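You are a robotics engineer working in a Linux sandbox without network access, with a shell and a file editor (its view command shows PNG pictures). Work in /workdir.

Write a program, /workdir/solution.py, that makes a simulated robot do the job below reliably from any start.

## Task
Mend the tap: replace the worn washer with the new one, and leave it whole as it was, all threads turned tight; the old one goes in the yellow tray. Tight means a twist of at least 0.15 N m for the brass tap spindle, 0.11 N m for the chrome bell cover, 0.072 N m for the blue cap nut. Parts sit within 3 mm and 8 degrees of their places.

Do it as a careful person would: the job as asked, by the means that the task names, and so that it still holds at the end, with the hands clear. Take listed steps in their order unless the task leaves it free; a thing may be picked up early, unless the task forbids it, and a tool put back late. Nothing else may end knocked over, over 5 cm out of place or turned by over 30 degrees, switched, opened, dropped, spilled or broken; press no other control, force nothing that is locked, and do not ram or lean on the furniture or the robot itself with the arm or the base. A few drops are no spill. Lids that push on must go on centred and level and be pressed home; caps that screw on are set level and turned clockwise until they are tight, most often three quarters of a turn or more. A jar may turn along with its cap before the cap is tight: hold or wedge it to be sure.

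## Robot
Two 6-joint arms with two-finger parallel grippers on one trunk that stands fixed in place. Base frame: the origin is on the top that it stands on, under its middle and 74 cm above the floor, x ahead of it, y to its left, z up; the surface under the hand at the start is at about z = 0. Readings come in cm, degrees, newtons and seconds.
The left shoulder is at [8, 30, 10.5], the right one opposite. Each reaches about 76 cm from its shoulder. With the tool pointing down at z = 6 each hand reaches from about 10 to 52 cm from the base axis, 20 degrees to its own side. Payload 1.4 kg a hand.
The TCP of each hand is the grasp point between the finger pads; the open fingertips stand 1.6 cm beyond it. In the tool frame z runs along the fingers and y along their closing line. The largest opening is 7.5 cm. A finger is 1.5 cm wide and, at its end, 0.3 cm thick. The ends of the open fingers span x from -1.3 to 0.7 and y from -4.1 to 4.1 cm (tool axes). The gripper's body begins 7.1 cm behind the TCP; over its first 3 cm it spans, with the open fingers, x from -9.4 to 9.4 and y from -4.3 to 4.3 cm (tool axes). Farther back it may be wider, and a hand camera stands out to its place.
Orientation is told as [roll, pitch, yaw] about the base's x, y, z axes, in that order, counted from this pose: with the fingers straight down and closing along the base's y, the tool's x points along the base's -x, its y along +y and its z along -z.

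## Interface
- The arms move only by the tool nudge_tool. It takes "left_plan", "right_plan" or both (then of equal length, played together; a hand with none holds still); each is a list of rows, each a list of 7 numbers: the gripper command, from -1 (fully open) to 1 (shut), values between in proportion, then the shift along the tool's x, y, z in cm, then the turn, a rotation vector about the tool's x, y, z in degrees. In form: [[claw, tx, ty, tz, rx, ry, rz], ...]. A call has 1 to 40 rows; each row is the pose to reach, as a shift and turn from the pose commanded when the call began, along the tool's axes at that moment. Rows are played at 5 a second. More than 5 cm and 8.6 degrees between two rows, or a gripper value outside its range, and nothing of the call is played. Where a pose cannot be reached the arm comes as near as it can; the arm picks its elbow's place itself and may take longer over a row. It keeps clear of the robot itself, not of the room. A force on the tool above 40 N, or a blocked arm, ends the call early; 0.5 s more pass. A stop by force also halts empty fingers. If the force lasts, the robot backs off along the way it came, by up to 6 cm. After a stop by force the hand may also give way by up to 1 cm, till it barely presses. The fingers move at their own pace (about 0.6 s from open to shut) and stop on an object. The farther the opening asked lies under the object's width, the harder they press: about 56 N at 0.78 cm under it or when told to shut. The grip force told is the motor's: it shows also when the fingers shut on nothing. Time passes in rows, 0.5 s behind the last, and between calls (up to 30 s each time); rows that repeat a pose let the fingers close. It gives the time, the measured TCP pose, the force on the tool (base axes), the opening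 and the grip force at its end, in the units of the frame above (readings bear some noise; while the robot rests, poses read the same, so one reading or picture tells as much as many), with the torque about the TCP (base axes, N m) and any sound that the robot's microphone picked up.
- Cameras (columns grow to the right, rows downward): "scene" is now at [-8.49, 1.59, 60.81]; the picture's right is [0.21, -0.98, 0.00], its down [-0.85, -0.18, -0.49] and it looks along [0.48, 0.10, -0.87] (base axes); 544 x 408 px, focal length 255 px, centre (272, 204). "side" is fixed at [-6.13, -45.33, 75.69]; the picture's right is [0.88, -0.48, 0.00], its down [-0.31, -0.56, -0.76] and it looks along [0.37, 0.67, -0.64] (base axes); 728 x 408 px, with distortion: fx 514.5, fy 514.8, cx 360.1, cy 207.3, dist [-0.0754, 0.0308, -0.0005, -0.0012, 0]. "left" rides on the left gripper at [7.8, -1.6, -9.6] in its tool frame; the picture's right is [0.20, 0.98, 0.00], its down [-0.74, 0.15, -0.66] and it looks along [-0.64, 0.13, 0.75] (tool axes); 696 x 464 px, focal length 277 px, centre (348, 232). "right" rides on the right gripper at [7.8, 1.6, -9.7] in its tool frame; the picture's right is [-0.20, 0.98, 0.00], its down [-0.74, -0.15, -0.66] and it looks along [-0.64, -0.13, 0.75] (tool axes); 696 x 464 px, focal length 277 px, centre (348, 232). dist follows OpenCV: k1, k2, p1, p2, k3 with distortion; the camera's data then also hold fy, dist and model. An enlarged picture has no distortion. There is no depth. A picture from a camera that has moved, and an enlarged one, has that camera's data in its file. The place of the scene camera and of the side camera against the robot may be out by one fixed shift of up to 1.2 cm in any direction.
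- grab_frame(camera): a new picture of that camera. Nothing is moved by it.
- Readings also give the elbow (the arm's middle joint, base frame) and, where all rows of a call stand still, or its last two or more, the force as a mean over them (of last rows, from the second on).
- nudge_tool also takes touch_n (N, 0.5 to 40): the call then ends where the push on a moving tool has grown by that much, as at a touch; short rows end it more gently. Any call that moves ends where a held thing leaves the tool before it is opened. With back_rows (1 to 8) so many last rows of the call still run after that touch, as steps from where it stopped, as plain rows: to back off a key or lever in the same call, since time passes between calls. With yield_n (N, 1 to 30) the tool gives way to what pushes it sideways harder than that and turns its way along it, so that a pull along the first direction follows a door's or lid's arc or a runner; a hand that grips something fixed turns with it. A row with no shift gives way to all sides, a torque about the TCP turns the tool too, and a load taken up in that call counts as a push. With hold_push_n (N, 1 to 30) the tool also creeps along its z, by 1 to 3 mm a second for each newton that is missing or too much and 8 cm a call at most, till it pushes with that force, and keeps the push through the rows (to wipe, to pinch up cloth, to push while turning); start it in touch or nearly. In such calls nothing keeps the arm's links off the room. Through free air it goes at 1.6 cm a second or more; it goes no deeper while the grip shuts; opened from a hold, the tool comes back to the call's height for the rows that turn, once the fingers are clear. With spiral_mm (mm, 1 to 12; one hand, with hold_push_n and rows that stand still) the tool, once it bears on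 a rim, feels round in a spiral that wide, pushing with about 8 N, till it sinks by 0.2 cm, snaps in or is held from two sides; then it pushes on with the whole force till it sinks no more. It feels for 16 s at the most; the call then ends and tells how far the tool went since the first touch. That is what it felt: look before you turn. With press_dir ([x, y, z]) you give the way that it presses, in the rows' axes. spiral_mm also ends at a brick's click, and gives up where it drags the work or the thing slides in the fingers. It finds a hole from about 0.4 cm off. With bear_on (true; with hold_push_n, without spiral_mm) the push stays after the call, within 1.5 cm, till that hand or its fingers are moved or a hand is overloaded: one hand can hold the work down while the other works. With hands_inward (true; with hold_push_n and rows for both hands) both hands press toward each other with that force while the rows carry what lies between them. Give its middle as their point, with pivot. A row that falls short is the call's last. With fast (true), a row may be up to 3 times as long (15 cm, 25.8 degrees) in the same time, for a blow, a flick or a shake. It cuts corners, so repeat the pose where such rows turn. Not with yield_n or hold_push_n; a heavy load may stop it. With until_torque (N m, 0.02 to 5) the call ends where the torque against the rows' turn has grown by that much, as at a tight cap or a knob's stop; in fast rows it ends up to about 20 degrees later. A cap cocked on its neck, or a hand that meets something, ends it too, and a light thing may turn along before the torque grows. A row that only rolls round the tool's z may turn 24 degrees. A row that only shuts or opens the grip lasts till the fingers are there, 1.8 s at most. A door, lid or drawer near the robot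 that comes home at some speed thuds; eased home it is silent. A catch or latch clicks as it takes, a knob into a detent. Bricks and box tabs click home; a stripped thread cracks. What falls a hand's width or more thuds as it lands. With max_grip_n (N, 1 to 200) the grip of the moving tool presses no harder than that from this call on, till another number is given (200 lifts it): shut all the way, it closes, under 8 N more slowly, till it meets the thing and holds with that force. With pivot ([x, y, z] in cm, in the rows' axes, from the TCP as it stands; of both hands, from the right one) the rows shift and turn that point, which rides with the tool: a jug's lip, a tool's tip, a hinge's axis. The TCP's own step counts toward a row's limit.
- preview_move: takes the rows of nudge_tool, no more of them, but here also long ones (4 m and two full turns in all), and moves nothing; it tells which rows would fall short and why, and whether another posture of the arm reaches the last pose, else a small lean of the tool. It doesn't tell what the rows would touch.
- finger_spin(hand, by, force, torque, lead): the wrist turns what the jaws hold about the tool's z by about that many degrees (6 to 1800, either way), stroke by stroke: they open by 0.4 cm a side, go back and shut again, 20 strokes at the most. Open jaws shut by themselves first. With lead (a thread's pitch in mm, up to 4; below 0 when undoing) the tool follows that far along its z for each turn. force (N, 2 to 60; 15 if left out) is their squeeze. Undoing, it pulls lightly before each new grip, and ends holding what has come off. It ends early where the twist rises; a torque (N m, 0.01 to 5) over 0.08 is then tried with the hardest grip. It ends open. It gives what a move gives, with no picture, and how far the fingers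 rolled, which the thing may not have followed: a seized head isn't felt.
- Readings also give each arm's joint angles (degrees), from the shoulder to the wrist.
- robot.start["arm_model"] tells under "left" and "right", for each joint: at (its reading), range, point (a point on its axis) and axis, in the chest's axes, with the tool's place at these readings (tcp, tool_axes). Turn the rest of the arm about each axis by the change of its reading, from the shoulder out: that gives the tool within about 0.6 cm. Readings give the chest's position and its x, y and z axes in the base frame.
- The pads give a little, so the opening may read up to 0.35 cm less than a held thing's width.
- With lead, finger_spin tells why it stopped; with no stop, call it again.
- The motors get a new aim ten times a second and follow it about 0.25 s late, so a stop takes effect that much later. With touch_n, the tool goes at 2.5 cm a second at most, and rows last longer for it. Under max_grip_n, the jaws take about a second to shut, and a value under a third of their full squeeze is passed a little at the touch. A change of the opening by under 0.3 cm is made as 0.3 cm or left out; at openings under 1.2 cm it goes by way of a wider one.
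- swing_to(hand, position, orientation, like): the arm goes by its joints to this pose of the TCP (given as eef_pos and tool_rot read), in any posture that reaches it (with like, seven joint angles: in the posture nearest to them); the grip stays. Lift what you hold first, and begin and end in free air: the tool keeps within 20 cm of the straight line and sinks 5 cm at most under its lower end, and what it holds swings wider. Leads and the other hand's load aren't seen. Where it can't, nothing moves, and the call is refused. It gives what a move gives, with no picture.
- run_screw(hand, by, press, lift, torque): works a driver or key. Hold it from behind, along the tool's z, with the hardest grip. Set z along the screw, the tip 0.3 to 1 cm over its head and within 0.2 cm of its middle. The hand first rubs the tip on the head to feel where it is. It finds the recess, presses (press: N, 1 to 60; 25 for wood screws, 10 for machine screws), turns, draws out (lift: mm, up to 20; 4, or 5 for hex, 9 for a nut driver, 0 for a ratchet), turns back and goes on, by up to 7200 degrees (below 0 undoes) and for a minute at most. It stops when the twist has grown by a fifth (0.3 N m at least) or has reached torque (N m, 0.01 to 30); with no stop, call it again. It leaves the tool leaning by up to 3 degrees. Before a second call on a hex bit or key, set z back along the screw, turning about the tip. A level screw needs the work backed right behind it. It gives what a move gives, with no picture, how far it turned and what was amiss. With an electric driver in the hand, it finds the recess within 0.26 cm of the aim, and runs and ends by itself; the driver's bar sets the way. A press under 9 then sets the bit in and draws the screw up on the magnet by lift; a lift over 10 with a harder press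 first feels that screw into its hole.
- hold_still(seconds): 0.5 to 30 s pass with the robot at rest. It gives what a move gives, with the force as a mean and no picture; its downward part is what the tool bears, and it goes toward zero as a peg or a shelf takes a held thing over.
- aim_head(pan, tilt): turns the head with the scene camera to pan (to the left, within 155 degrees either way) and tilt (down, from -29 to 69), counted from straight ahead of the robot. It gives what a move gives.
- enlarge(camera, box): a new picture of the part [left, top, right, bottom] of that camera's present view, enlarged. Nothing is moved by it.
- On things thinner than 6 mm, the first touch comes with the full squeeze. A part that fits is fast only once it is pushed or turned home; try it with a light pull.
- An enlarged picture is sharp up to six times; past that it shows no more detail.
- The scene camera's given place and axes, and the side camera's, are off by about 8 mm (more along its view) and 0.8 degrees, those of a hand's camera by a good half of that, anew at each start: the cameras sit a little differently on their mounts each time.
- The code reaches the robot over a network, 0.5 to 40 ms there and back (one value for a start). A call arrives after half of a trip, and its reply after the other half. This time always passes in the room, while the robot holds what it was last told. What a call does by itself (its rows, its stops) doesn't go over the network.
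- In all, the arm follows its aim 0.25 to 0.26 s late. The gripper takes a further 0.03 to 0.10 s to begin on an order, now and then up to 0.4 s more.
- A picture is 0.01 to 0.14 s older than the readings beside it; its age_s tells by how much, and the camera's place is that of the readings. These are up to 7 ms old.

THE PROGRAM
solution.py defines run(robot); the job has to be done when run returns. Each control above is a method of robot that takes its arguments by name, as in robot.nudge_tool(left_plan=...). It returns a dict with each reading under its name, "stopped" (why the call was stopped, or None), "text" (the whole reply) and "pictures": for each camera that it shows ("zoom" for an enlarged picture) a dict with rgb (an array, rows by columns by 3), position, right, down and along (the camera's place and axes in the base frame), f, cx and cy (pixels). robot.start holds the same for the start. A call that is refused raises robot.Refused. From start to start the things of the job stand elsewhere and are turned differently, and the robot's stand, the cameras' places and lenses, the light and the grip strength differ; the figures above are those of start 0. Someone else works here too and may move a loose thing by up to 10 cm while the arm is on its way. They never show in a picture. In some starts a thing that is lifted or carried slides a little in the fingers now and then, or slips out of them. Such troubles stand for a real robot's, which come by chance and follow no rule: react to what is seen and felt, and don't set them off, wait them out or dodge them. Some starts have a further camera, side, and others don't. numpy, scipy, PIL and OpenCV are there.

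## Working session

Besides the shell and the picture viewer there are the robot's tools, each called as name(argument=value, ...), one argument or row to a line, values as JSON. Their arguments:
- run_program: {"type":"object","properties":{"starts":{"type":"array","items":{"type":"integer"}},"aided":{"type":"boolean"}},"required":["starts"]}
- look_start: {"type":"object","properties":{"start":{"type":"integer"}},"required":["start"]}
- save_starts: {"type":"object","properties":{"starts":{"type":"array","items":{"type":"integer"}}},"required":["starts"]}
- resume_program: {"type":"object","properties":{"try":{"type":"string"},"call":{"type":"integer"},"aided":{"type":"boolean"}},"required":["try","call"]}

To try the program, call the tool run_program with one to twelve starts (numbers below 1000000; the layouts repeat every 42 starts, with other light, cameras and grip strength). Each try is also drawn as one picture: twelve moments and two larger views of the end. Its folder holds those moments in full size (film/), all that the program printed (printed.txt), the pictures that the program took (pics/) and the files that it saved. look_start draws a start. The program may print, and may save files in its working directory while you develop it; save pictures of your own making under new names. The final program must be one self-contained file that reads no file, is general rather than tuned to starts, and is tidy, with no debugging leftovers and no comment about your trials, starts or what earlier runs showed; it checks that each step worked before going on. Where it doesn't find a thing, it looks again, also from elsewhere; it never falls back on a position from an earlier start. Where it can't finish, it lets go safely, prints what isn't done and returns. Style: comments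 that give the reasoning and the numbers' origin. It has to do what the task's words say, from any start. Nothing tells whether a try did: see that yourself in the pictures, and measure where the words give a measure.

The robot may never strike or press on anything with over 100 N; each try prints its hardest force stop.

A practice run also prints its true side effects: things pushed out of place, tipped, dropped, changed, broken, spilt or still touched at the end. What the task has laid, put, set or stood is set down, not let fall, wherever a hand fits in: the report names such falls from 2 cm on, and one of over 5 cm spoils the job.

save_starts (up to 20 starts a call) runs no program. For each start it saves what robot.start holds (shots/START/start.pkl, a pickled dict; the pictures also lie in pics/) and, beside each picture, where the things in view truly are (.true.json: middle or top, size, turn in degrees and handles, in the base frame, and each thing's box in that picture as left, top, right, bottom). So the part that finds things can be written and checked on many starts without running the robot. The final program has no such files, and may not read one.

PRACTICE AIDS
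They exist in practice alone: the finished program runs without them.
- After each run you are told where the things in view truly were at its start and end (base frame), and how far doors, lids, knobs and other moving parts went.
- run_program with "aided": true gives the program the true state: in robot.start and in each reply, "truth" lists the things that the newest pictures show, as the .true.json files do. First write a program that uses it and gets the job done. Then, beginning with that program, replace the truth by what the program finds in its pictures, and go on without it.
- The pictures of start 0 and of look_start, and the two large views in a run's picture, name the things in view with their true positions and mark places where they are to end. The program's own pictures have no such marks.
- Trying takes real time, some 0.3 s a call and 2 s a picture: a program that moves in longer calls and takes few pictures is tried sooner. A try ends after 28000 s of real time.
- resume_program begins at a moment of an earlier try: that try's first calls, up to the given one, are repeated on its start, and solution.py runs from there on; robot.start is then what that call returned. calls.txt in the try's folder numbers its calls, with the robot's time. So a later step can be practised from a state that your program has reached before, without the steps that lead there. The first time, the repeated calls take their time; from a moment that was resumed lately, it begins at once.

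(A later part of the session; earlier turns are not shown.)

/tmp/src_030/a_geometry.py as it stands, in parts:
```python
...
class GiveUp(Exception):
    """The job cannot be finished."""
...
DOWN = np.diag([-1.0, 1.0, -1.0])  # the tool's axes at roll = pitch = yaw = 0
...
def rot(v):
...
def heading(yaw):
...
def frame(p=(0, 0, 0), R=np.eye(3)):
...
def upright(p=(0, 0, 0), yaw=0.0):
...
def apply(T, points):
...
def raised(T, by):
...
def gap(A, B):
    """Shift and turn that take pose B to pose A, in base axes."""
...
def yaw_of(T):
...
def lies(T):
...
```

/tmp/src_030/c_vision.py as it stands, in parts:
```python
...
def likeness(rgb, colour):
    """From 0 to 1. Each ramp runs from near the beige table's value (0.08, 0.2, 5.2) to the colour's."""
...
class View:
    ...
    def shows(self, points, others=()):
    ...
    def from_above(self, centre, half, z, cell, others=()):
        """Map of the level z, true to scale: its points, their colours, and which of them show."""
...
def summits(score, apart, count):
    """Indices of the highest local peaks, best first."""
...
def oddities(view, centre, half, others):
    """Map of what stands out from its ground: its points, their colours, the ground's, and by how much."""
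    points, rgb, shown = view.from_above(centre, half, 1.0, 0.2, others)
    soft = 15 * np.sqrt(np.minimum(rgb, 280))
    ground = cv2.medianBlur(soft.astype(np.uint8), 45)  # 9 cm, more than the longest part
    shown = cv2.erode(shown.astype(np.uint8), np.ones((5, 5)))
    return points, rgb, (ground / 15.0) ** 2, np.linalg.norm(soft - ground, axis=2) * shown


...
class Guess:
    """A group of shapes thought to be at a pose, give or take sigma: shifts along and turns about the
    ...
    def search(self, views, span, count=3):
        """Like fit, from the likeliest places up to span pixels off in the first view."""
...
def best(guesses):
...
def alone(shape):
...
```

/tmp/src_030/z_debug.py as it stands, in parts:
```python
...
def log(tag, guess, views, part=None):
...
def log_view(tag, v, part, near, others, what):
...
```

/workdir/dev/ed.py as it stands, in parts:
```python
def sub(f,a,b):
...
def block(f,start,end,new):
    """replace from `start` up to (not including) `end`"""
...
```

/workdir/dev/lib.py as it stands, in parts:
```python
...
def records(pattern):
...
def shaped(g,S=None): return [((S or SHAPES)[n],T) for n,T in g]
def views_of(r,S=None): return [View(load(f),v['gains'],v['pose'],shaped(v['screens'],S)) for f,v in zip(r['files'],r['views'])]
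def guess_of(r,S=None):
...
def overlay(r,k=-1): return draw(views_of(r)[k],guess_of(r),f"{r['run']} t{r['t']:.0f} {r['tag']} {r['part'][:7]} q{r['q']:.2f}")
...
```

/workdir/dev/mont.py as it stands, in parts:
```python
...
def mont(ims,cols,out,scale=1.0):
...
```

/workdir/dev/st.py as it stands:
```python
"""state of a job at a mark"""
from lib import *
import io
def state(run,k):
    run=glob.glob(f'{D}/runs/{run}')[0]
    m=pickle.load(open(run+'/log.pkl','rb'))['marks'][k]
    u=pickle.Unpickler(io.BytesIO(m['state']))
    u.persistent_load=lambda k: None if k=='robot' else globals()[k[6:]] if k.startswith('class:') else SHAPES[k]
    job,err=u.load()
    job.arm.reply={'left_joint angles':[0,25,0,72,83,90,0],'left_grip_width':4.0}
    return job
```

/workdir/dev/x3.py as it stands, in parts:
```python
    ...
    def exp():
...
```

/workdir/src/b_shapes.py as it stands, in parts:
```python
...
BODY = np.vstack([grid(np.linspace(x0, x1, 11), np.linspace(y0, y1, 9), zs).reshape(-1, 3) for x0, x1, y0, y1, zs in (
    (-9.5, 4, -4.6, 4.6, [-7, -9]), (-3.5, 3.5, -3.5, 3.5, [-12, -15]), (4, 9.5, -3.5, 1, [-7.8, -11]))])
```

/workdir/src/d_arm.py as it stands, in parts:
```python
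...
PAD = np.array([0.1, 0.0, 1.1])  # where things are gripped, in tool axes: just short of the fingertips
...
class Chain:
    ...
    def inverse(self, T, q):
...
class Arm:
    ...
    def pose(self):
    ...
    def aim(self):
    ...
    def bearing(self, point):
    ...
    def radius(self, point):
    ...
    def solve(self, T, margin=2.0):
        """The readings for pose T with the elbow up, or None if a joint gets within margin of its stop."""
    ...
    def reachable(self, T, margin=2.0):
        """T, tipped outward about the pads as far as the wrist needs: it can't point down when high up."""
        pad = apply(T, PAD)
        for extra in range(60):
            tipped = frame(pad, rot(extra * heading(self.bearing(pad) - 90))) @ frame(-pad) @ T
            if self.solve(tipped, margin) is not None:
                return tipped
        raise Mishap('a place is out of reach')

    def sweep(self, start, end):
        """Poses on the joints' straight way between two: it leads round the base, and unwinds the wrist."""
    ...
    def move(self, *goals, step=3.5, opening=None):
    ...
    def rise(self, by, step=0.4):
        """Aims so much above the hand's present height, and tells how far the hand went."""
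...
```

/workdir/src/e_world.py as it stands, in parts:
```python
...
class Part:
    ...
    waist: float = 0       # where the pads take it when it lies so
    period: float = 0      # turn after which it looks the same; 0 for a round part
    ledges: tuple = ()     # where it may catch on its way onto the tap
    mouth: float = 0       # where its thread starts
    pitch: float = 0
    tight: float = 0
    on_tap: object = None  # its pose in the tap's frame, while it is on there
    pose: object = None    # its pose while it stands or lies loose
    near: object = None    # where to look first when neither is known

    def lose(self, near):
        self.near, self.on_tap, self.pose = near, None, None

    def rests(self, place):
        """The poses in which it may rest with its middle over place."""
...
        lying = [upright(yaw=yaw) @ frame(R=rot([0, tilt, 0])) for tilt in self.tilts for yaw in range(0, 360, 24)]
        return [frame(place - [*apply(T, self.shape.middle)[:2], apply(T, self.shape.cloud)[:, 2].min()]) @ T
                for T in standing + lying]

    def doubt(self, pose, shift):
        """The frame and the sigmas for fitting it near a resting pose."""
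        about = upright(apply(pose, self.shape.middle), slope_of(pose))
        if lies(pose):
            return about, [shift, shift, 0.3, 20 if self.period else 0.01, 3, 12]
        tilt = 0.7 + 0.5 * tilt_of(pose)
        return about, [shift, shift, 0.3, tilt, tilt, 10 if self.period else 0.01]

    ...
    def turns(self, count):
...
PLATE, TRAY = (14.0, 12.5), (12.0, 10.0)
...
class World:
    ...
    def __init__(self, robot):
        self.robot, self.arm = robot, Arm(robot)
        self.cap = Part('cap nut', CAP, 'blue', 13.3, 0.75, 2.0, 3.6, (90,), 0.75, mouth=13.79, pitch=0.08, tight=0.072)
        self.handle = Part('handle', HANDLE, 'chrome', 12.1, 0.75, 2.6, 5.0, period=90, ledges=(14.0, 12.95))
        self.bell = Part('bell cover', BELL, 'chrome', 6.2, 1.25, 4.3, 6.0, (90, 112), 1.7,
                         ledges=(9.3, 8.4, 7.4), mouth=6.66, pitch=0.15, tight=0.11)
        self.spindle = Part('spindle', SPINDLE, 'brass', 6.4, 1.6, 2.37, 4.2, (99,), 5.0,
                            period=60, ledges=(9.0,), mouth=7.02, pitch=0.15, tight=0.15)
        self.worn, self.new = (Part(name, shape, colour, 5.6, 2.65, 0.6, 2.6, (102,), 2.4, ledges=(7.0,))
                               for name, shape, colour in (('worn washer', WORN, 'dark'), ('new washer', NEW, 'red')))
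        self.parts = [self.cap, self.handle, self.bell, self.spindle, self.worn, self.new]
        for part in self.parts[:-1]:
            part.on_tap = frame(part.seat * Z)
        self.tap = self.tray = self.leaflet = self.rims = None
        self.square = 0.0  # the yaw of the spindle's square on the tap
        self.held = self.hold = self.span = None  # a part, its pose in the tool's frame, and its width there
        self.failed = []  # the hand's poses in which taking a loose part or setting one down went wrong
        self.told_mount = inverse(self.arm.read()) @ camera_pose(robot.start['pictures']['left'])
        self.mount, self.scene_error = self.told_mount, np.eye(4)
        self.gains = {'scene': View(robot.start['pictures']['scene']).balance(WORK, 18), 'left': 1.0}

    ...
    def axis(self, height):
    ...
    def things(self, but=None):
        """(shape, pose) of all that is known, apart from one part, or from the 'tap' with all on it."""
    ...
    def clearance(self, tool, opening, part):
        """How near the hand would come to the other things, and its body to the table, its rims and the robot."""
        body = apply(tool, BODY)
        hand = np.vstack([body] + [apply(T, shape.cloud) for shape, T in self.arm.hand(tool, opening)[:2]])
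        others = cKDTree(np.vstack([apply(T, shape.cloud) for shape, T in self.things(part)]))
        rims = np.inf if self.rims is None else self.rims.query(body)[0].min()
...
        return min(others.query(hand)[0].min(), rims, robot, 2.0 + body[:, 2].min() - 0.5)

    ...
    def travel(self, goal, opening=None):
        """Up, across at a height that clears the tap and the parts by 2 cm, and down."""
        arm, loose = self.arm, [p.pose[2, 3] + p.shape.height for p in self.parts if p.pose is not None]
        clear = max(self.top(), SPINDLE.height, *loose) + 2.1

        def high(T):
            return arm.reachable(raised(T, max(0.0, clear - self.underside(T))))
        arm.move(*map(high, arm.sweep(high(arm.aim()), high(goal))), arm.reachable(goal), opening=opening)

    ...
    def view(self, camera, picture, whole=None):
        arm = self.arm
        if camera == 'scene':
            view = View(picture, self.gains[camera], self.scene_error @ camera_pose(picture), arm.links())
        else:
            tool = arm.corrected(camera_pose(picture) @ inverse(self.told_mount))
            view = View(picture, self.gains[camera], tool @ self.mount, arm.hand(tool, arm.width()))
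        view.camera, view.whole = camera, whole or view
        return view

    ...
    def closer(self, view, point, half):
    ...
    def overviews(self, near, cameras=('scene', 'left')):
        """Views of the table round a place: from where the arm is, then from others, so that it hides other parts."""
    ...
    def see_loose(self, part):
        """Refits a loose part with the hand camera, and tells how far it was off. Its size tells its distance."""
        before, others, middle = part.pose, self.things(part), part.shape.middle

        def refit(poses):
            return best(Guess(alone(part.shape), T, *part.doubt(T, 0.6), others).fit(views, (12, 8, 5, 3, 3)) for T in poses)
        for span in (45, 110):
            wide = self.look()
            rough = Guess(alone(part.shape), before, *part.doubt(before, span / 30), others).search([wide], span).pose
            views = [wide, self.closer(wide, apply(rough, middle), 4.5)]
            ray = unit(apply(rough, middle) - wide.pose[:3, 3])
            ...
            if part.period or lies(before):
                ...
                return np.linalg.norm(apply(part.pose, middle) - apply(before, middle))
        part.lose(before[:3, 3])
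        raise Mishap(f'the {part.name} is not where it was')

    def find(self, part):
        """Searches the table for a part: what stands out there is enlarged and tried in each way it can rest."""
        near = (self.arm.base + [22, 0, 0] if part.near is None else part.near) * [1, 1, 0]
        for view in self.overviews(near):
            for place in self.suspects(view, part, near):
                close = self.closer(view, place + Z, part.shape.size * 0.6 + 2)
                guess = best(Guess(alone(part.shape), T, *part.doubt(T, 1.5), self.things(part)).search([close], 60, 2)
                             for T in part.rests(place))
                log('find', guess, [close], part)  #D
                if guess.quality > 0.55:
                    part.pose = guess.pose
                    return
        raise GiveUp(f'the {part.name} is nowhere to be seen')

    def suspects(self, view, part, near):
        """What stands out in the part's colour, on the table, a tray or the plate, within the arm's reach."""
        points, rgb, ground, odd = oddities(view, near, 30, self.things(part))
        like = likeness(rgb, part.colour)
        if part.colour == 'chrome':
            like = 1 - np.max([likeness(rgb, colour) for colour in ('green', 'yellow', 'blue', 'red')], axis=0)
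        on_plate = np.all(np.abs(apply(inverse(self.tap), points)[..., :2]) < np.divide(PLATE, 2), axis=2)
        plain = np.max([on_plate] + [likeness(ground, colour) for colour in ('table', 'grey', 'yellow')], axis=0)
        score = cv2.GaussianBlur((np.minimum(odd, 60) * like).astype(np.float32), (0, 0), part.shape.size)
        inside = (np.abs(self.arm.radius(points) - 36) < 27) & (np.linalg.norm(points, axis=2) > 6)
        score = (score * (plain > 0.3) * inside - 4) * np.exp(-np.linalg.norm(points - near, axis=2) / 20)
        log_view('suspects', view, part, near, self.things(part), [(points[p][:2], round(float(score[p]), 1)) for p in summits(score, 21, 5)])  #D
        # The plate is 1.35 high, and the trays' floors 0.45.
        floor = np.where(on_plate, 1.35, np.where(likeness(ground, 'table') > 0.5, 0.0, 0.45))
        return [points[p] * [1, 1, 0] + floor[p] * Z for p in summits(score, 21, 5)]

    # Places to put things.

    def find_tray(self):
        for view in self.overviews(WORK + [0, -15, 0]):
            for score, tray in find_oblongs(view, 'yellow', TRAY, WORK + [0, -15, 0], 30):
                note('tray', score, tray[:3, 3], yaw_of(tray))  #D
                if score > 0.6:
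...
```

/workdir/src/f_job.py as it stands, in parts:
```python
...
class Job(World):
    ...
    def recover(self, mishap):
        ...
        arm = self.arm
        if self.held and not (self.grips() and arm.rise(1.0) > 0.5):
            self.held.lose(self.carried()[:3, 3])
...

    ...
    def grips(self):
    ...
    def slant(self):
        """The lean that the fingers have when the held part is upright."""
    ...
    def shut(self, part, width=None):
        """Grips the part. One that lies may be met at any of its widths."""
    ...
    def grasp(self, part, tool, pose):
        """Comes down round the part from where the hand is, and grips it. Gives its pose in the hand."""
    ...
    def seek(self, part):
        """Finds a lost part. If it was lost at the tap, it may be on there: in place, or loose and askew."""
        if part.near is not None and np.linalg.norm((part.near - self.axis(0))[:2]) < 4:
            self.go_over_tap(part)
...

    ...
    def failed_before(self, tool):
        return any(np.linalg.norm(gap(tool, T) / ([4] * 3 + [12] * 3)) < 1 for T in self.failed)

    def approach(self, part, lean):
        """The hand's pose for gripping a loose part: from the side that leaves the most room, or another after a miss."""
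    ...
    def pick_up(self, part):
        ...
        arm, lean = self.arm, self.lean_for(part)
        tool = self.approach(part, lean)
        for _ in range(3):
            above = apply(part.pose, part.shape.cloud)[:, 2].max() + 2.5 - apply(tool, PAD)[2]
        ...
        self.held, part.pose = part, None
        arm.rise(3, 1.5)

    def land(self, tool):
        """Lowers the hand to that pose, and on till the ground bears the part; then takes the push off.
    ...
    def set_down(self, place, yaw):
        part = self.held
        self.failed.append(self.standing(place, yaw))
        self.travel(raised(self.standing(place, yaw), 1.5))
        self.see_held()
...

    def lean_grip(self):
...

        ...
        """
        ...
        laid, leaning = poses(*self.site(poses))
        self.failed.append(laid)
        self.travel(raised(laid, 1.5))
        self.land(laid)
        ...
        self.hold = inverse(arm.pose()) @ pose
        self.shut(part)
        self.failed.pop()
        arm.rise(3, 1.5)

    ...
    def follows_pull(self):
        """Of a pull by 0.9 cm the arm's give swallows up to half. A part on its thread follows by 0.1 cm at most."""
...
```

View /workdir/v/a.png

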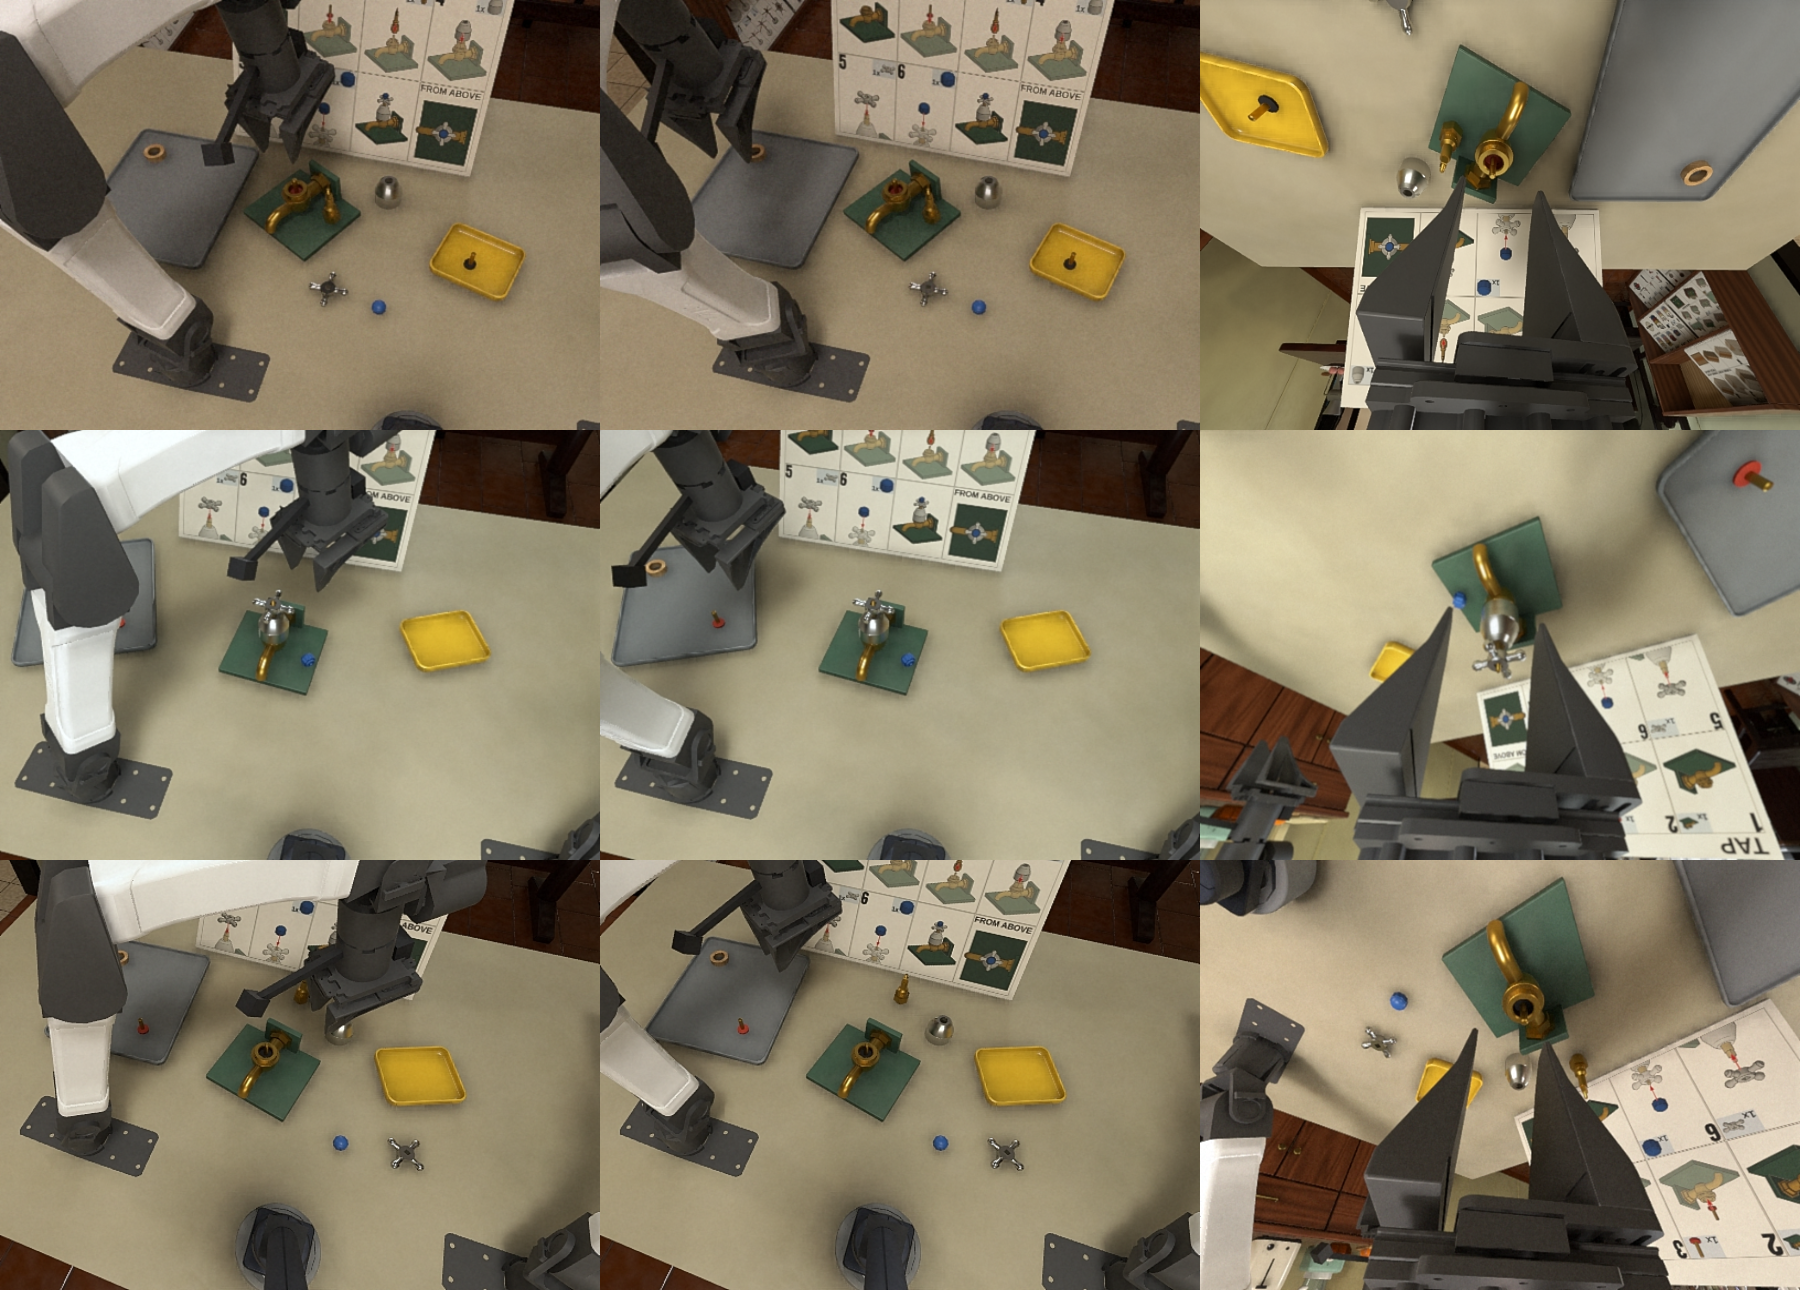

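```bash
cd /workdir; awk '$1>738 && $1<797' runs/033_start6/out.txt | grep -v suspects | awk '!/ find / || $6>0.42' | cut -c1-150; grep "on tap" runs/033_start0/out.txt | tail -2; sed -n '/MARK 6/,/MARK 9/p' runs/033_start3/out.txt | grep -v "suspects\| find " | cut -c1-170; grep -m1 SHORT runs/033_start6/out.txt | cut -c1-400; grep -i "short" runs/033_start6/printed.txt | head -3; python3 - <<'E'
import sys; sys.path.insert(0,'/workdir/dev')
from lib import *
rs=[r for r in records('033_start6') if r['tag']=='find' and r['t']>738]
ims=[overlay(r) for r in rs if np.linalg.norm(guess_of(r).pose[:2,3]-[15.5,4.3])<4][:5]+[overlay(rs[-1])]
mont(ims,3,D+'/v/a.png',0.8)
E
```

```text
 739.2 find bell cover q 0.51 [-1.01 -0.13 -0.01  0.01  0.05  0.  ]
 739.2 find bell cover q 0.45 [-0.34 -0.57  0.01  0.    1.72 -1.13]
 739.2 find bell cover q 0.62 [-1.41 -0.19  0.    0.   -1.01 11.25]
 739.2    TRUE bell cover ([15.2, 4.6, 2.4], 0, -84.0)
 739.2    CHECK bell cover err [25.66 -7.8  -0.28] true [  8.53 -15.72   2.4 ] tilt 88.99 0 at [15.2, 4.6, 2.4] yaw -84.59 12.0
 796.9 SHORT time_s: 796.9 left_eef_pos: [13.02, -21.86, 12.25] left_tool_rot: [2.0, 25.4, 161.2] left_contact_force: [-1.3, -5.0, 1.5] left_moment: [
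 796.9 MARK 14 mishap the hand did not get to its place
 522.3 on tap new washer q 0.97 [-0.   -0.05  0.09  0.09 -0.02  0.  ]
 553.8 on tap spindle q 0.08 [ 0.08 -0.06  0.07  0.1  -0.47 -0.15]
 406.0 MARK 6 mishap injected drop
 408.9    TRUE spindle ([24.6, 8.9, 10.2], 0, -104.0)
 408.9    CHECK spindle err [  7.   -10.27  -9.56] true [ 0.   0.  10.2] tilt 99.24 0 at [24.6, 8.9, 10.2] yaw -90.58 0.0
 416.3 loose spindle q 0.79 [-0.01 -0.   -0.02 -0.08  0.17 11.98]
 423.9 loose spindle q 0.62 [ 0.    0.   -0.01 -0.08 -0.08  0.05]
 431.1 loose spindle q 0.83 [ 0.04  0.    0.06  0.47  1.11 -0.16]
 439.2 closed spindle 1.01
 439.2 STOP stopped in row 4 (left hand): the held thing left the tool; the commanded pose is now the measured one
 440.3 MARK 7 mishap stopped in row 4 (left hand): the held thing left the tool; the commanded pose is now the measured one
 443.4    TRUE spindle ([24.6, 8.9, 10.2], 0, -104.0)
 443.4    CHECK spindle err [ 8.42 -9.82 -9.52] true [ 0.   0.  10.2] tilt 99.08 0 at [24.6, 8.9, 10.2] yaw -110.94 0.0
 449.8 loose spindle q 0.7 [-0.03  0.01 -0.02 -0.21  0.01  0.15]
 458.3 closed spindle 1.05
 459.7 site spindle [12.96 12.64  0.  ] -118
 459.7 MARK 8 mishap a place is out of reach
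 495.2    TRUE spindle ([24.6, 8.9, 10.2], 0, -104.0)
 495.2    CHECK spindle err [ 7.07 -9.26 -9.51] true [ 0.   0.  10.2] tilt 98.99 0 at [24.6, 8.9, 10.2] yaw -124.69 0.0
 501.9 loose spindle q 0.71 [-0.    0.   -0.   -0.02 -0.    0.02]
 510.0 closed spindle 1.07
 511.4 site spindle [ 9.76 11.04  0.  ] 60
 520.3 landed [-0.06 -0.01  0.15  0.27  0.6  -0.59] [-0.01  0.07  1.04 -0.19 -0.02 -0.36]
 524.9 closed spindle 1.05
 526.2 site spindle [40.16  7.84  0.  ] 118
 533.9 slid? 0.61 0.71 [ 0.3   0.15  0.37 -0.16 -0.14  5.28]
 533.9 held spindle q 0.61 [ 0.26  0.15  0.26 -0.05 -0.54  1.47]
 540.1 landed [ 0.24  0.11 -0.43 -0.71 -1.1   0.43] [ 0.11 -0.21  1.13 -1.85 -0.87 -0.04]
 541.0 stood 1.04 -59.69
 543.5    CHECK spindle err [14.62  7.34 -6.64] true [ 0.   0.  10.2] tilt 0.0 0 at [24.6, 8.9, 10.2] yaw 7.26 0.0
 543.5 MARK 9 put the worn washer in the yellow tray 
 359.2 SHORT time_s: 359.2 left_eef_pos: [16.31, 8.45, 5.02] left_tool_rot: [-0.7, -41.9, -64.6] left_contact_force: [-0.5, 0.3, -0.1] left_moment: [0.05, 0.05, 0.02] left_grip_width: 4.28 left_grasp_force: 22.3 left_joint angles: [63.7, -35.5, 0.0, 153.4, 20.2, 88.8, -0.6] left_elbow: [0.11, 42.0, 31.99] left h
```

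View /workdir/v/a.png

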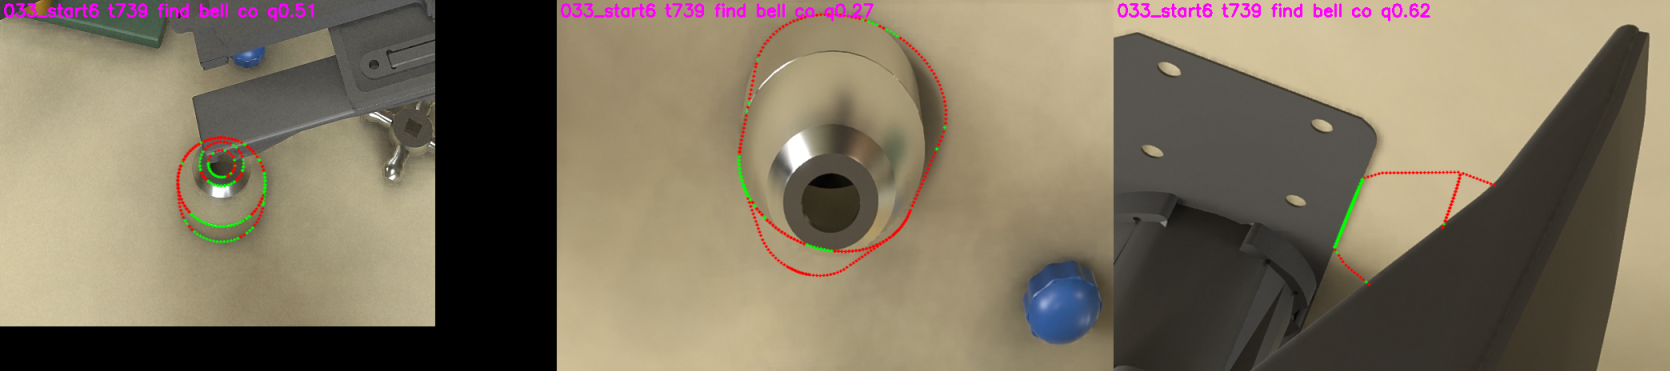

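```bash
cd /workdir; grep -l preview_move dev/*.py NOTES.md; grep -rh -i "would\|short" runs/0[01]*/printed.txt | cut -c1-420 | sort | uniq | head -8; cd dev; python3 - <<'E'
from st import *
job=state('033_start6',6); arm=job.arm
T=frame([16.2,8.6,4.41],rot([0,0,-64.6])@rot([0,-40.8,0])@DOWN); b=apply(T,BODY)
print(arm.radius(b).min(), b[np.argmin(arm.radius(b))], np.linalg.norm(b[:,:2],axis=1).min(), b[:,2].min())
job=state('033_start3',8); arm=job.arm
print(job.held and job.held.name, job.slant(), arm.aim(), arm.solve(arm.aim()), job.failed)
E
```

```text
dev/e1.py
left hand would fall short: row 1 (row 1: joint 4 at its end (1 is at the shoulder); short by 12.7 cm and 0.0 degrees; no clear posture reaches the last pose from here)
9.323672610768249 [ 9.92 21.54  6.53] 13.725084245625304 4.107065696177699
spindle -61.86934134015724 [[-0.49  0.79  0.38 17.12]
 [ 0.62  0.62 -0.48 -1.41]
 [-0.62 -0.   -0.79  5.19]
 [ 0.    0.    0.    1.  ]] [ 75.17  -6.   131.13  15.82 100.02  20.63] [array([[-0.72,  0.68,  0.15, 40.16],
       [ 0.66,  0.73, -0.13, -1.56],
       [-0.2 ,  0.  , -0.98,  1.8 ],
       [ 0.  ,  0.  ,  0.  ,  1.  ]]), array([[-0.47,  0.88,  0.1 , 24.1 ],
       [ 0.86,  0.48, -0.18, -3.25],
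       [-0.2 ,  0.  , -0.98,  2.48],
       [ 0.  ,  0.  ,  0.  ,  1.  ]]), array([[ 0.49, -0.11,  0.87, 11.96],
       [-0.05, -0.99, -0.09, 12.75],
       [ 0.87,  0.  , -0.49,  5.39],
       [ 0.  ,  0.  ,  0.  ,  1.  ]])]
```

```bash
cd /workdir/dev; python3 - <<'E'
from st import *
job=state('033_start3',8); arm=job.arm
T=job.failed[-1]
for up in (0,3,6,9.5):
    U=raised(T,up); pad=apply(U,PAD)
    for extra in (0,10,30):
        tipped = frame(pad, rot(extra * heading(arm.bearing(pad) - 90))) @ frame(-pad) @ U
        print(up,extra,arm.chain.inverse(tipped,np.array([-arm.bearing(T[:3, 3]), 15, 80, 65, 90, 0])))
print(arm.offsets)
E
sed -n '/MARK 8/,/495/p' ../runs/033_start3/out.txt | grep -v "suspects\| find " | cut -c1-170 | head; awk '$2>458 && $2<467' ../runs/033_start3/calls.txt | head -8
```

```text
0 0 [124.36  15.19 143.24  61.53 140.1  -42.46]
0 10 [126.19  19.51 144.12  60.04 145.16 -30.98]
0 30 [127.75  32.74 142.31  63.38 154.99  -2.19]
3 0 [124.36   8.78 141.13  70.05 140.1  -42.46]
3 10 [126.19  12.53 142.59  68.55 145.16 -30.98]
3 30 [127.75  25.04 142.36  71.02 154.99  -2.19]
6 0 [124.36   3.41 138.13  78.43 140.1  -42.46]
6 10 [126.19   6.51 140.12  77.04 145.16 -30.98]
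6 30 [127.75  17.9  141.44  79.09 154.99  -2.19]
9.5 0 [124.36  -1.49 133.63  87.82 140.1  -42.46]
9.5 10 [126.19   0.83 136.17  86.67 145.16 -30.98]
9.5 30 [127.75  10.57 139.16  88.7  154.99  -2.19]
[-0.06  0.4   0.99  1.97  4.07 -1.9 ]
 459.7 MARK 8 mishap a place is out of reach
274 458.3 s nudge_tool
275 459.7 s nudge_tool
276 459.7 s grab_frame
277 459.7 s enlarge
278 463.1 s nudge_tool
279 464.3 s nudge_tool
280 466.0 s nudge_tool
281 466.1 s grab_frame
```

```bash
cd /workdir; cat > /tmp/e.py <<'E'
import sys; sys.path.insert(0,'/workdir/dev')
from ed import *
W='e_world.py'; J='f_job.py'; A='d_arm.py'; V='c_vision.py'
sub(A,'''        pad = apply(T, PAD)
        for extra in range(60):
            tipped = frame(pad, rot(extra * heading(self.bearing(pad) - 90))) @ frame(-pad) @ T
''','''        pad, across = apply(T, PAD), heading(self.bearing(apply(T, -15 * Z)) - 90)
        for extra in range(60):
            tipped = frame(pad, rot(extra * across)) @ frame(-pad) @ T
''')
sub(V,"view.from_above(centre, half, 1.0, 0.2, others)","view.from_above(centre, half, 1.5, 0.2, others)  # just above the tap's plate")
sub(W,"    near: object = None    # where to look first when neither is known\n","    near: object = None    # where to look first when neither is known\n    misses: tuple = ()     # poses in which a close look did not show it\n")
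block(W,"    def rests(self","    def doubt(self",'''    def rests(self, eye, spot, floor):
        """The poses in which it may rest at that height, if the eye sees its middle in line with spot."""
        standing = [upright(yaw=turn) for turn in self.turns(6)]
        lying = [upright(yaw=yaw) @ frame(R=rot([0, tilt, 0])) for tilt in self.tilts for yaw in range(0, 360, 24)]
        for T in standing + lying:
            middle = apply(T, self.shape.middle)
            height = floor + middle[2] - apply(T, self.shape.cloud)[:, 2].min()
            yield frame(spot + (eye - spot) * (height - spot[2]) / (eye - spot)[2] - middle) @ T

    def ruled_out(self, pose):
        return sum(np.linalg.norm((pose - T)[:3, 3]) < 2 and lies(T) == lies(pose) for T in self.misses) > 1

''')
sub(W,"        part.lose(before[:3, 3])\n","        part.misses += (before,)\n        part.lose(before[:3, 3])\n")
block(W,"    def find(self","    # Places to put",'''    def find(self, part):
        """Searches the table for a part: what stands out there is enlarged and tried in each way it can rest."""
        near, others = (self.arm.base + [22, 0, 0] if part.near is None else part.near) * [1, 1, 0], self.things(part)
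        for view in self.overviews(near):
            for spot, floor in self.suspects(view, part, near):
                close = self.closer(view, spot, 8)
                guess = best(Guess(alone(part.shape), T, *part.doubt(T, 1.5), others).search([close], 60, 2)
                             for T in part.rests(view.pose[:3, 3], spot, floor))
                shown = close.shows(apply(guess.pose, part.shape.cloud), others).mean()  # a sliver would fit anything
                log('find', guess, [close], part)  #D
                if guess.quality > 0.55 and shown > 0.7 and not part.ruled_out(guess.pose):
                    part.pose = guess.pose
                    return
        raise GiveUp(f'the {part.name} is nowhere to be seen')

    def suspects(self, view, part, near):
        """What stands out in the part's colour, on the table, a tray or the plate, in reach: (spot, height of the ground)."""
        points, rgb, ground, odd = oddities(view, near, 30, self.things(part))
        like = likeness(rgb, part.colour)
        if part.colour == 'chrome':
            like = 1 - np.max([likeness(rgb, colour) for colour in ('green', 'yellow', 'blue', 'red')], axis=0)
        elif part.colour == 'dark':  # on a dark ground its stem shows better
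            like = np.maximum(like, likeness(rgb, 'brass'))
        on_plate = np.all(np.abs(apply(inverse(self.tap), points)[..., :2]) < np.divide(PLATE, 2), axis=2)
        plain = np.max([on_plate] + [likeness(ground, colour) for colour in ('table', 'grey', 'yellow')], axis=0)
        score = cv2.GaussianBlur((np.minimum(odd, 60) * like).astype(np.float32), (0, 0), part.shape.size)
        # The arms' base plates are 7 by 20 cm.
        robot = np.all(np.abs(np.abs(points) - self.arm.base)[..., :2] < [5, 11.5], axis=2) | (np.linalg.norm(points, axis=2) < 8)
        inside = (self.arm.radius(points) < 63) & ~robot
        score = (score * (plain > 0.3) * inside - 4) * np.exp(-np.linalg.norm(points - near, axis=2) / 20)
        log_view('suspects', view, part, near, self.things(part), [(points[p][:2], round(float(score[p]), 1)) for p in summits(score, 21, 5)])  #D
        # The plate is 1.35 high, and the trays' floors 0.45.
        floor = np.where(on_plate, 1.35, np.where(likeness(ground, 'table') > 0.5, 0.0, 0.45))
        return [(points[p], floor[p]) for p in summits(score, 21, 5)]

''')
sub(W,'''        robot = min(self.arm.radius(body).min(), np.linalg.norm(body[:, :2], axis=1).min()) - 7.0  # base and mast
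        return min(others.query(hand)[0].min(), rims, robot, 2.0 + body[:, 2].min() - 0.5)''','''        bases, mast = self.arm.radius(np.abs(body)).min() - 8.5, np.linalg.norm(body[:, :2], axis=1).min() - 7
        return min(others.query(hand)[0].min(), rims, bases, mast, body[:, 0].min() - 1, body[:, 2].min() + 1.5)''')
sub(W,"and its body to the table, its rims and the robot.\"\"\"","and its body to the rims and the robot.\n\n        The table counts as 1.5 cm lower than it is, since its height is felt.\n        \"\"\"")
sub(J,"not (self.grips() and arm.rise(1.0) > 0.5)","not (self.grips() and self.follows_pull())")
sub(J,"np.linalg.norm((part.near - self.axis(0))[:2]) < 4:","np.linalg.norm((part.near - self.axis(0))[:2]) < 11:")
block(J,"        tool = self.approach(part, lean)\n        for _ in range(3):","        arm.rise(3, 1.5)\n\n    def land",'''        self.failed.append(self.approach(part, lean))  # till it has worked
        for _ in range(3):
            before = self.failed[-1]
            above = apply(part.pose, part.shape.cloud)[:, 2].max() + 2.5 - apply(before, PAD)[2]
            self.travel(frame(above * Z - heading(yaw_of(before))) @ before, part.opening)
            off = self.see_loose(part)
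            self.failed.pop()
            self.failed.append(self.approach(part, lean))
            if off < 1.2 and np.linalg.norm(gap(self.failed[-1], before)[3:]) < 20:
                break
        self.hold = self.grasp(part, self.failed[-1], part.pose)
        self.failed.pop()
        self.held, part.pose, part.misses = part, None, ()
''')
E
python3 /tmp/e.py; cat > dev/susp.py <<'E'
from st import *
for run,k,t in (a.split(':') for a in sys.argv[1:]):
    job=state(run,int(k))
    for r in [r for r in records(run) if r['tag']=='suspects' and r['t']>=float(t)-0.1][:5]:
        part=[p for p in job.parts if p.name==r['part']][0]; part.misses=(); v=views_of(r)[0]; v.camera='x'; job.things=lambda but=None: shaped(r['others'])
        print(run,r['t'],[(s[:2].round(1).tolist(),float(f)) for s,f in job.suspects(v,part,r['near'])])
E
cd dev; grep -h "MARK.*inj" ../runs/033_start0/out.txt; python3 susp.py 033_start0:11:553.8 033_start2:2:160 033_start0:8:447.8
```

```text
 156.3 MARK 2 mishap injected drop
 201.5 MARK 4 mishap injected drop
 445.1 MARK 8 mishap injected drop
 549.5 MARK 11 mishap injected drop
033_start0 553.8 [([34.9, 18.0], 1.35), ([34.9, -2.0], 0.45), ([28.7, -0.2], 0.45)]
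033_start0 553.8 [([34.7, 17.0], 1.35), ([29.7, 0.4], 0.45), ([34.3, -1.0], 0.45)]
033_start0 570.2 [([34.9, 18.0], 1.35), ([34.9, -2.0], 0.45), ([28.7, -0.4], 0.45)]
033_start0 570.2 [([34.5, 16.8], 1.35)]
033_start0 583.3 [([28.7, -0.4], 0.45), ([34.9, -2.0], 0.45)]
033_start2 160.0 [([30.9, 5.5], 1.35)]
033_start2 160.0 [([30.3, 5.3], 1.35)]
033_start2 163.9 [([30.9, 5.5], 1.35)]
033_start2 163.9 [([30.3, 5.5], 1.35)]
033_start2 168.5 []
033_start0 447.8 [([21.3, 14.6], 0.0), ([29.1, 0.2], 0.45), ([35.7, -1.4], 0.45), ([31.1, 14.2], 0.0), ([47.1, 21.2], 0.0)]
033_start0 553.8 [([34.9, 18.0], 1.35), ([34.9, -2.0], 0.45), ([28.7, -0.2], 0.45)]
033_start0 553.8 [([34.7, 17.0], 1.35), ([29.7, 0.4], 0.45), ([34.3, -1.0], 0.45)]
033_start0 570.2 [([34.9, 18.0], 1.35), ([34.9, -2.0], 0.45), ([28.7, -0.4], 0.45)]
033_start0 570.2 [([34.5, 16.8], 1.35)]
```

```bash
cd /workdir; cat > /tmp/e.py <<'E'
import sys; sys.path.insert(0,'/workdir/dev')
from ed import *
W='e_world.py'; J='f_job.py'
block(J,"        self.failed.append(self.approach(part, lean))  # till","        self.held, part.pose, part.misses",'''        tool = self.approach(part, lean)
        for _ in range(3):
            above = apply(part.pose, part.shape.cloud)[:, 2].max() + 2.5 - apply(tool, PAD)[2]
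            self.travel(frame(above * Z - heading(yaw_of(tool))) @ tool, part.opening)
            off, before = self.see_loose(part), tool
            tool = self.approach(part, lean)
            if off < 1.2 and np.linalg.norm(gap(tool, before)[3:]) < 20:
                break
        self.hold = self.grasp(part, tool, part.pose)
''')
sub(J,"        self.failed.append(self.standing(place, yaw))\n","")
sub(J,"            self.see_loose(part)\n        self.failed.pop()\n","            self.see_loose(part)\n")
sub(J,"        self.failed.append(laid)\n","")
sub(J,"        self.shut(part)\n        self.failed.pop()\n","        self.shut(part)\n")
sub(J,"gap(tool, T) / ([4] * 3 + [12] * 3)","gap(tool, T) / [4, 4, 40, 12, 12, 12]")
sub(J,'''        arm = self.arm
        if self.held and not (self.grips()''','''        arm = self.arm
        self.failed.append(self.goal)
        if self.held and not (self.grips()''')
sub(W,"        self.failed = []  # the hand's poses in which taking a loose part or setting one down went wrong\n","        self.goal, self.failed = self.arm.pose(), []  # where the hand last went, and where something then went wrong\n")
sub(W,"        arm.move(*map(high, arm.sweep(","        self.goal = goal\n        arm.move(*map(high, arm.sweep(")
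E
python3 /tmp/e.py; grep -n "failed" src/*.py | cut -c1-150; python3 dev/build.py dev/x2.py; cd dev; OMP_NUM_THREADS=1 timeout 570 python3 room.py > /tmp/room.txt; grep NONE /tmp/room.txt
```

```text
src/e_world.py:80:        self.goal, self.failed = self.arm.pose(), []  # where the hand last went, and where something then went wrong
src/f_job.py:37:        self.failed.append(self.goal)
src/f_job.py:173:    def failed_before(self, tool):
src/f_job.py:174:        return any(np.linalg.norm(gap(tool, T) / [4, 4, 40, 12, 12, 12]) < 1 for T in self.failed)
src/f_job.py:190:                choices += [(room - self.failed_before(tool), tool)] * bool(room > 0)
src/f_job.py:254:                    if all(not self.failed_before(T) and self.clearance(T, 7.5, part) > 1.8 and arm.reaches(T, raised(T, 3))
1763 lines
8 115 0 0 0 0 cap :0,NONE,NONE,0 bell:0,118,118,0 spin:0,118,-118,0 new :0,-118,NONE,0 48s
10 199 0 0 0 0 cap :0,60,60,0 bell:0,118,118,0 spin:0,118,118,0 new :0,NONE,-118,0 33s
18 63 0 0 0 0 cap :60,-90,NONE,60 bell:0,NONE,-118,0 spin:0,-118,-118,0 new :60,NONE,-90,0 55s
24 86 0 0 0 0 cap :0,NONE,NONE,0 bell:0,-118,-118,0 spin:-30,-118,NONE,-30 new :-30,NONE,NONE,0 40s
```

run_program(
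  starts=[0,2,3,6],
  aided=true,
)

```text
start 0: the program ran to its end; ended at 706 s after 430 calls; force stops 0; side effects: none; picture: runs/034_start0/film.png
truly, at the start (base frame, cm): tap in its holder middle [33.4, 23.3, 3.6], turned -120.0 degrees; new washer middle [26.0, 40.5, 2.2], turned -91.0 degrees; chrome cross handle middle [33.5, 23.2, 12.7], turned -120.0 degrees; chrome bell cover middle [33.5, 23.2, 8.6], turned -120.0 degrees; blue cap nut middle [33.5, 23.2, 14.2], turned -120.0 degrees; canilla scrap top [30.4, -5.0, 0.4], turned -107.0 degrees; tap leaflet middle [58.0, 18.8, 13.3], turned -91.0 degrees; grey parts tray middle [33.1, 45.4, 0.9], turned -91.0 degrees; yellow tray middle [30.4, -5.0, 0.9], turned -107.0 degrees
truly, at the end (base frame, cm): tap in its holder middle [33.4, 23.3, 3.6], turned -120.0 degrees; new washer middle [33.6, 23.1, 7.3], turned -133.0 degrees; chrome cross handle middle [22.7, 4.2, 0.6], turned 169.0 degrees; brass tap spindle middle [18.8, -2.6, 0.9], turned -66.0 degrees; chrome bell cover middle [40.1, 10.6, 2.4], turned -76.0 degrees; blue cap nut middle [20.6, 12.3, 0.9], turned -115.0 degrees; worn washer middle [29.8, -4.2, 2.1], turned 112.0 degrees; canilla scrap top [30.4, -5.0, 0.4], turned -107.0 degrees; grey parts tray middle [33.1, 45.4, 0.9], turned -91.0 degrees; tap leaflet middle [58.0, 18.8, 13.3], turned -91.0 degrees; yellow tray middle [30.4, -5.0, 0.9], turned -107.0 degrees
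Trying again: injected drop.
Trying again: injected drop.
Trying again: injected drop.
Trying again: injected drop.
Trying again: the hand did not get to its place.
Trying again: the hand did not get to its place.
Giving up: there is no room for the spindle. Not done: fit the spindle; fit the bell cover; fit the handle; fit the cap nut; take the hand away.

start 2: the program ran to its end; ended at 1190 s after 757 calls; force stops 0; side effects: none; picture: runs/034_start2/film.png
truly, at the start (base frame, cm): tap in its holder middle [31.1, 11.5, 3.6], turned -95.0 degrees; new washer middle [31.2, 37.5, 2.2], turned -67.0 degrees; chrome cross handle middle [31.2, 11.5, 12.7], turned -95.0 degrees; chrome bell cover middle [31.2, 11.5, 8.6], turned -95.0 degrees; blue cap nut middle [31.2, 11.5, 14.2], turned -95.0 degrees; canilla scrap top [39.3, -14.3, 0.4], turned -65.0 degrees; yellow tray middle [39.3, -14.3, 0.9], turned -65.0 degrees; grey parts tray middle [35.7, 44.9, 0.9], turned -67.0 degrees; tap leaflet middle [63.5, 14.5, 13.3], turned -90.0 degrees
truly, at the end (base frame, cm): tap in its holder middle [31.1, 11.5, 3.6], turned -95.0 degrees; new washer middle [31.3, 11.4, 7.3], turned -121.0 degrees; chrome cross handle middle [31.2, 11.5, 12.7], turned -64.0 degrees; brass tap spindle middle [31.2, 11.5, 10.2], turned -157.0 degrees; chrome bell cover middle [31.2, 11.5, 8.6], turned -5.0 degrees; blue cap nut middle [31.2, 11.5, 14.2], turned -106.0 degrees; worn washer middle [38.9, -13.5, 2.1], turned -111.0 degrees; canilla scrap top [39.3, -14.3, 0.4], turned -65.0 degrees; grey parts tray middle [35.9, 44.8, 0.9], turned -67.0 degrees; yellow tray middle [39.3, -14.3, 0.9], turned -65.0 degrees; tap leaflet middle [63.5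, 14.5, 13.3], turned -90.0 degrees
Trying again: injected drop.
Trying again: injected drop.
Trying again: the hand did not get to its place.
Trying again: the hand did not get to its place.
Trying again: injected drop.
Trying again: stopped in row 4 (left hand): the held thing left the tool; the commanded pose is now the measured one.
Trying again: the cap nut is not seen on the tap.
The tap is mended.

start 3: the program ran to its end; ended at 982 s after 604 calls; force stops 0; side effects: none; picture: runs/034_start3/film.png
truly, at the start (base frame, cm): tap in its holder middle [24.5, 9.0, 3.6], turned -104.0 degrees; new washer middle [25.8, 30.6, 2.2], turned -87.0 degrees; chrome cross handle middle [24.6, 8.9, 12.7], turned -104.0 degrees; brass tap spindle middle [24.6, 8.9, 10.2], turned -104.0 degrees; chrome bell cover middle [24.6, 8.9, 8.6], turned -104.0 degrees; blue cap nut middle [24.6, 8.9, 14.2], turned -104.0 degrees; canilla scrap top [31.7, -14.4, 0.4], turned -68.0 degrees; grey parts tray middle [32.5, 36.0, 0.9], turned -87.0 degrees; yellow tray middle [31.7, -14.4, 0.9], turned -68.0 degrees; tap leaflet middle [57.6, 8.9, 13.3], turned -90.0 degrees
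truly, at the end (base frame, cm): tap in its holder middle [24.5, 9.0, 3.6], turned -104.0 degrees; new washer middle [24.7, 8.9, 7.3], turned 160.0 degrees; chrome cross handle middle [24.6, 9.0, 12.7], turned 104.0 degrees; brass tap spindle middle [24.6, 8.9, 10.2], turned -75.0 degrees; chrome bell cover middle [24.6, 8.9, 8.6], turned 106.0 degrees; blue cap nut middle [24.6, 8.9, 14.2], turned -36.0 degrees; worn washer middle [31.1, -13.4, 2.1], turned -116.0 degrees; canilla scrap top [31.7, -14.4, 0.4], turned -68.0 degrees; grey parts tray middle [32.5, 36.0, 0.9], turned -87.0 degrees; yellow tray middle [31.7, -14.4, 0.9], turned -68.0 degrees; tap leaflet middle [57.6, 8.9, 13.3], turned -90.0 degrees
Trying again: injected drop.
Trying again: injected drop.
Trying again: injected drop.
Trying again: injected drop.
The tap is mended.

start 6: the program ran to its end; ended at 315 s after 237 calls; force stops 0; side effects: none; picture: runs/034_start6/film.png
truly, at the start (base frame, cm): tap in its holder middle [29.1, 15.6, 3.6], turned -96.0 degrees; new washer middle [22.1, 43.1, 2.2], turned -89.0 degrees; chrome cross handle middle [29.3, 15.6, 12.7], turned -96.0 degrees; brass tap spindle middle [29.3, 15.6, 10.2], turned -96.0 degrees; chrome bell cover middle [29.3, 15.6, 8.6], turned -96.0 degrees; blue cap nut middle [29.3, 15.6, 14.2], turned -96.0 degrees; canilla scrap top [34.0, -2.9, 0.4], turned -55.0 degrees; tap leaflet middle [53.6, 20.3, 13.3], turned -90.0 degrees; grey parts tray middle [29.0, 48.1, 0.9], turned -89.0 degrees; yellow tray middle [34.0, -2.9, 0.9], turned -55.0 degrees
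truly, at the end (base frame, cm): tap in its holder middle [29.1, 15.6, 3.6], turned -96.0 degrees; new washer middle [22.1, 43.1, 2.2], turned -89.0 degrees; chrome cross handle middle [21.1, 11.1, 1.3], turned -95.0 degrees; brass tap spindle middle [29.3, 15.6, 10.2], turned -96.0 degrees; chrome bell cover middle [29.3, 15.6, 8.6], turned -96.0 degrees; blue cap nut middle [23.1, 2.9, 0.9], turned -83.0 degrees; canilla scrap top [34.0, -2.9, 0.4], turned -55.0 degrees; grey parts tray middle [29.0, 48.1, 0.9], turned -89.0 degrees; tap leaflet middle [53.6, 20.3, 13.3], turned -90.0 degrees; yellow tray middle [34.0, -2.9, 0.9], turned -55.0 degrees
Trying again: injected drop.
Trying again: the handle is not where it was.
Trying again: the handle is not where it was.
Giving up: the handle is nowhere to be seen. Not done: take off the handle; take off the bell cover; take off the spindle; put the worn washer in the yellow tray; fit the new washer; fit the spindle; fit the bell cover; fit the handle; fit the cap nut; take the hand away.
```

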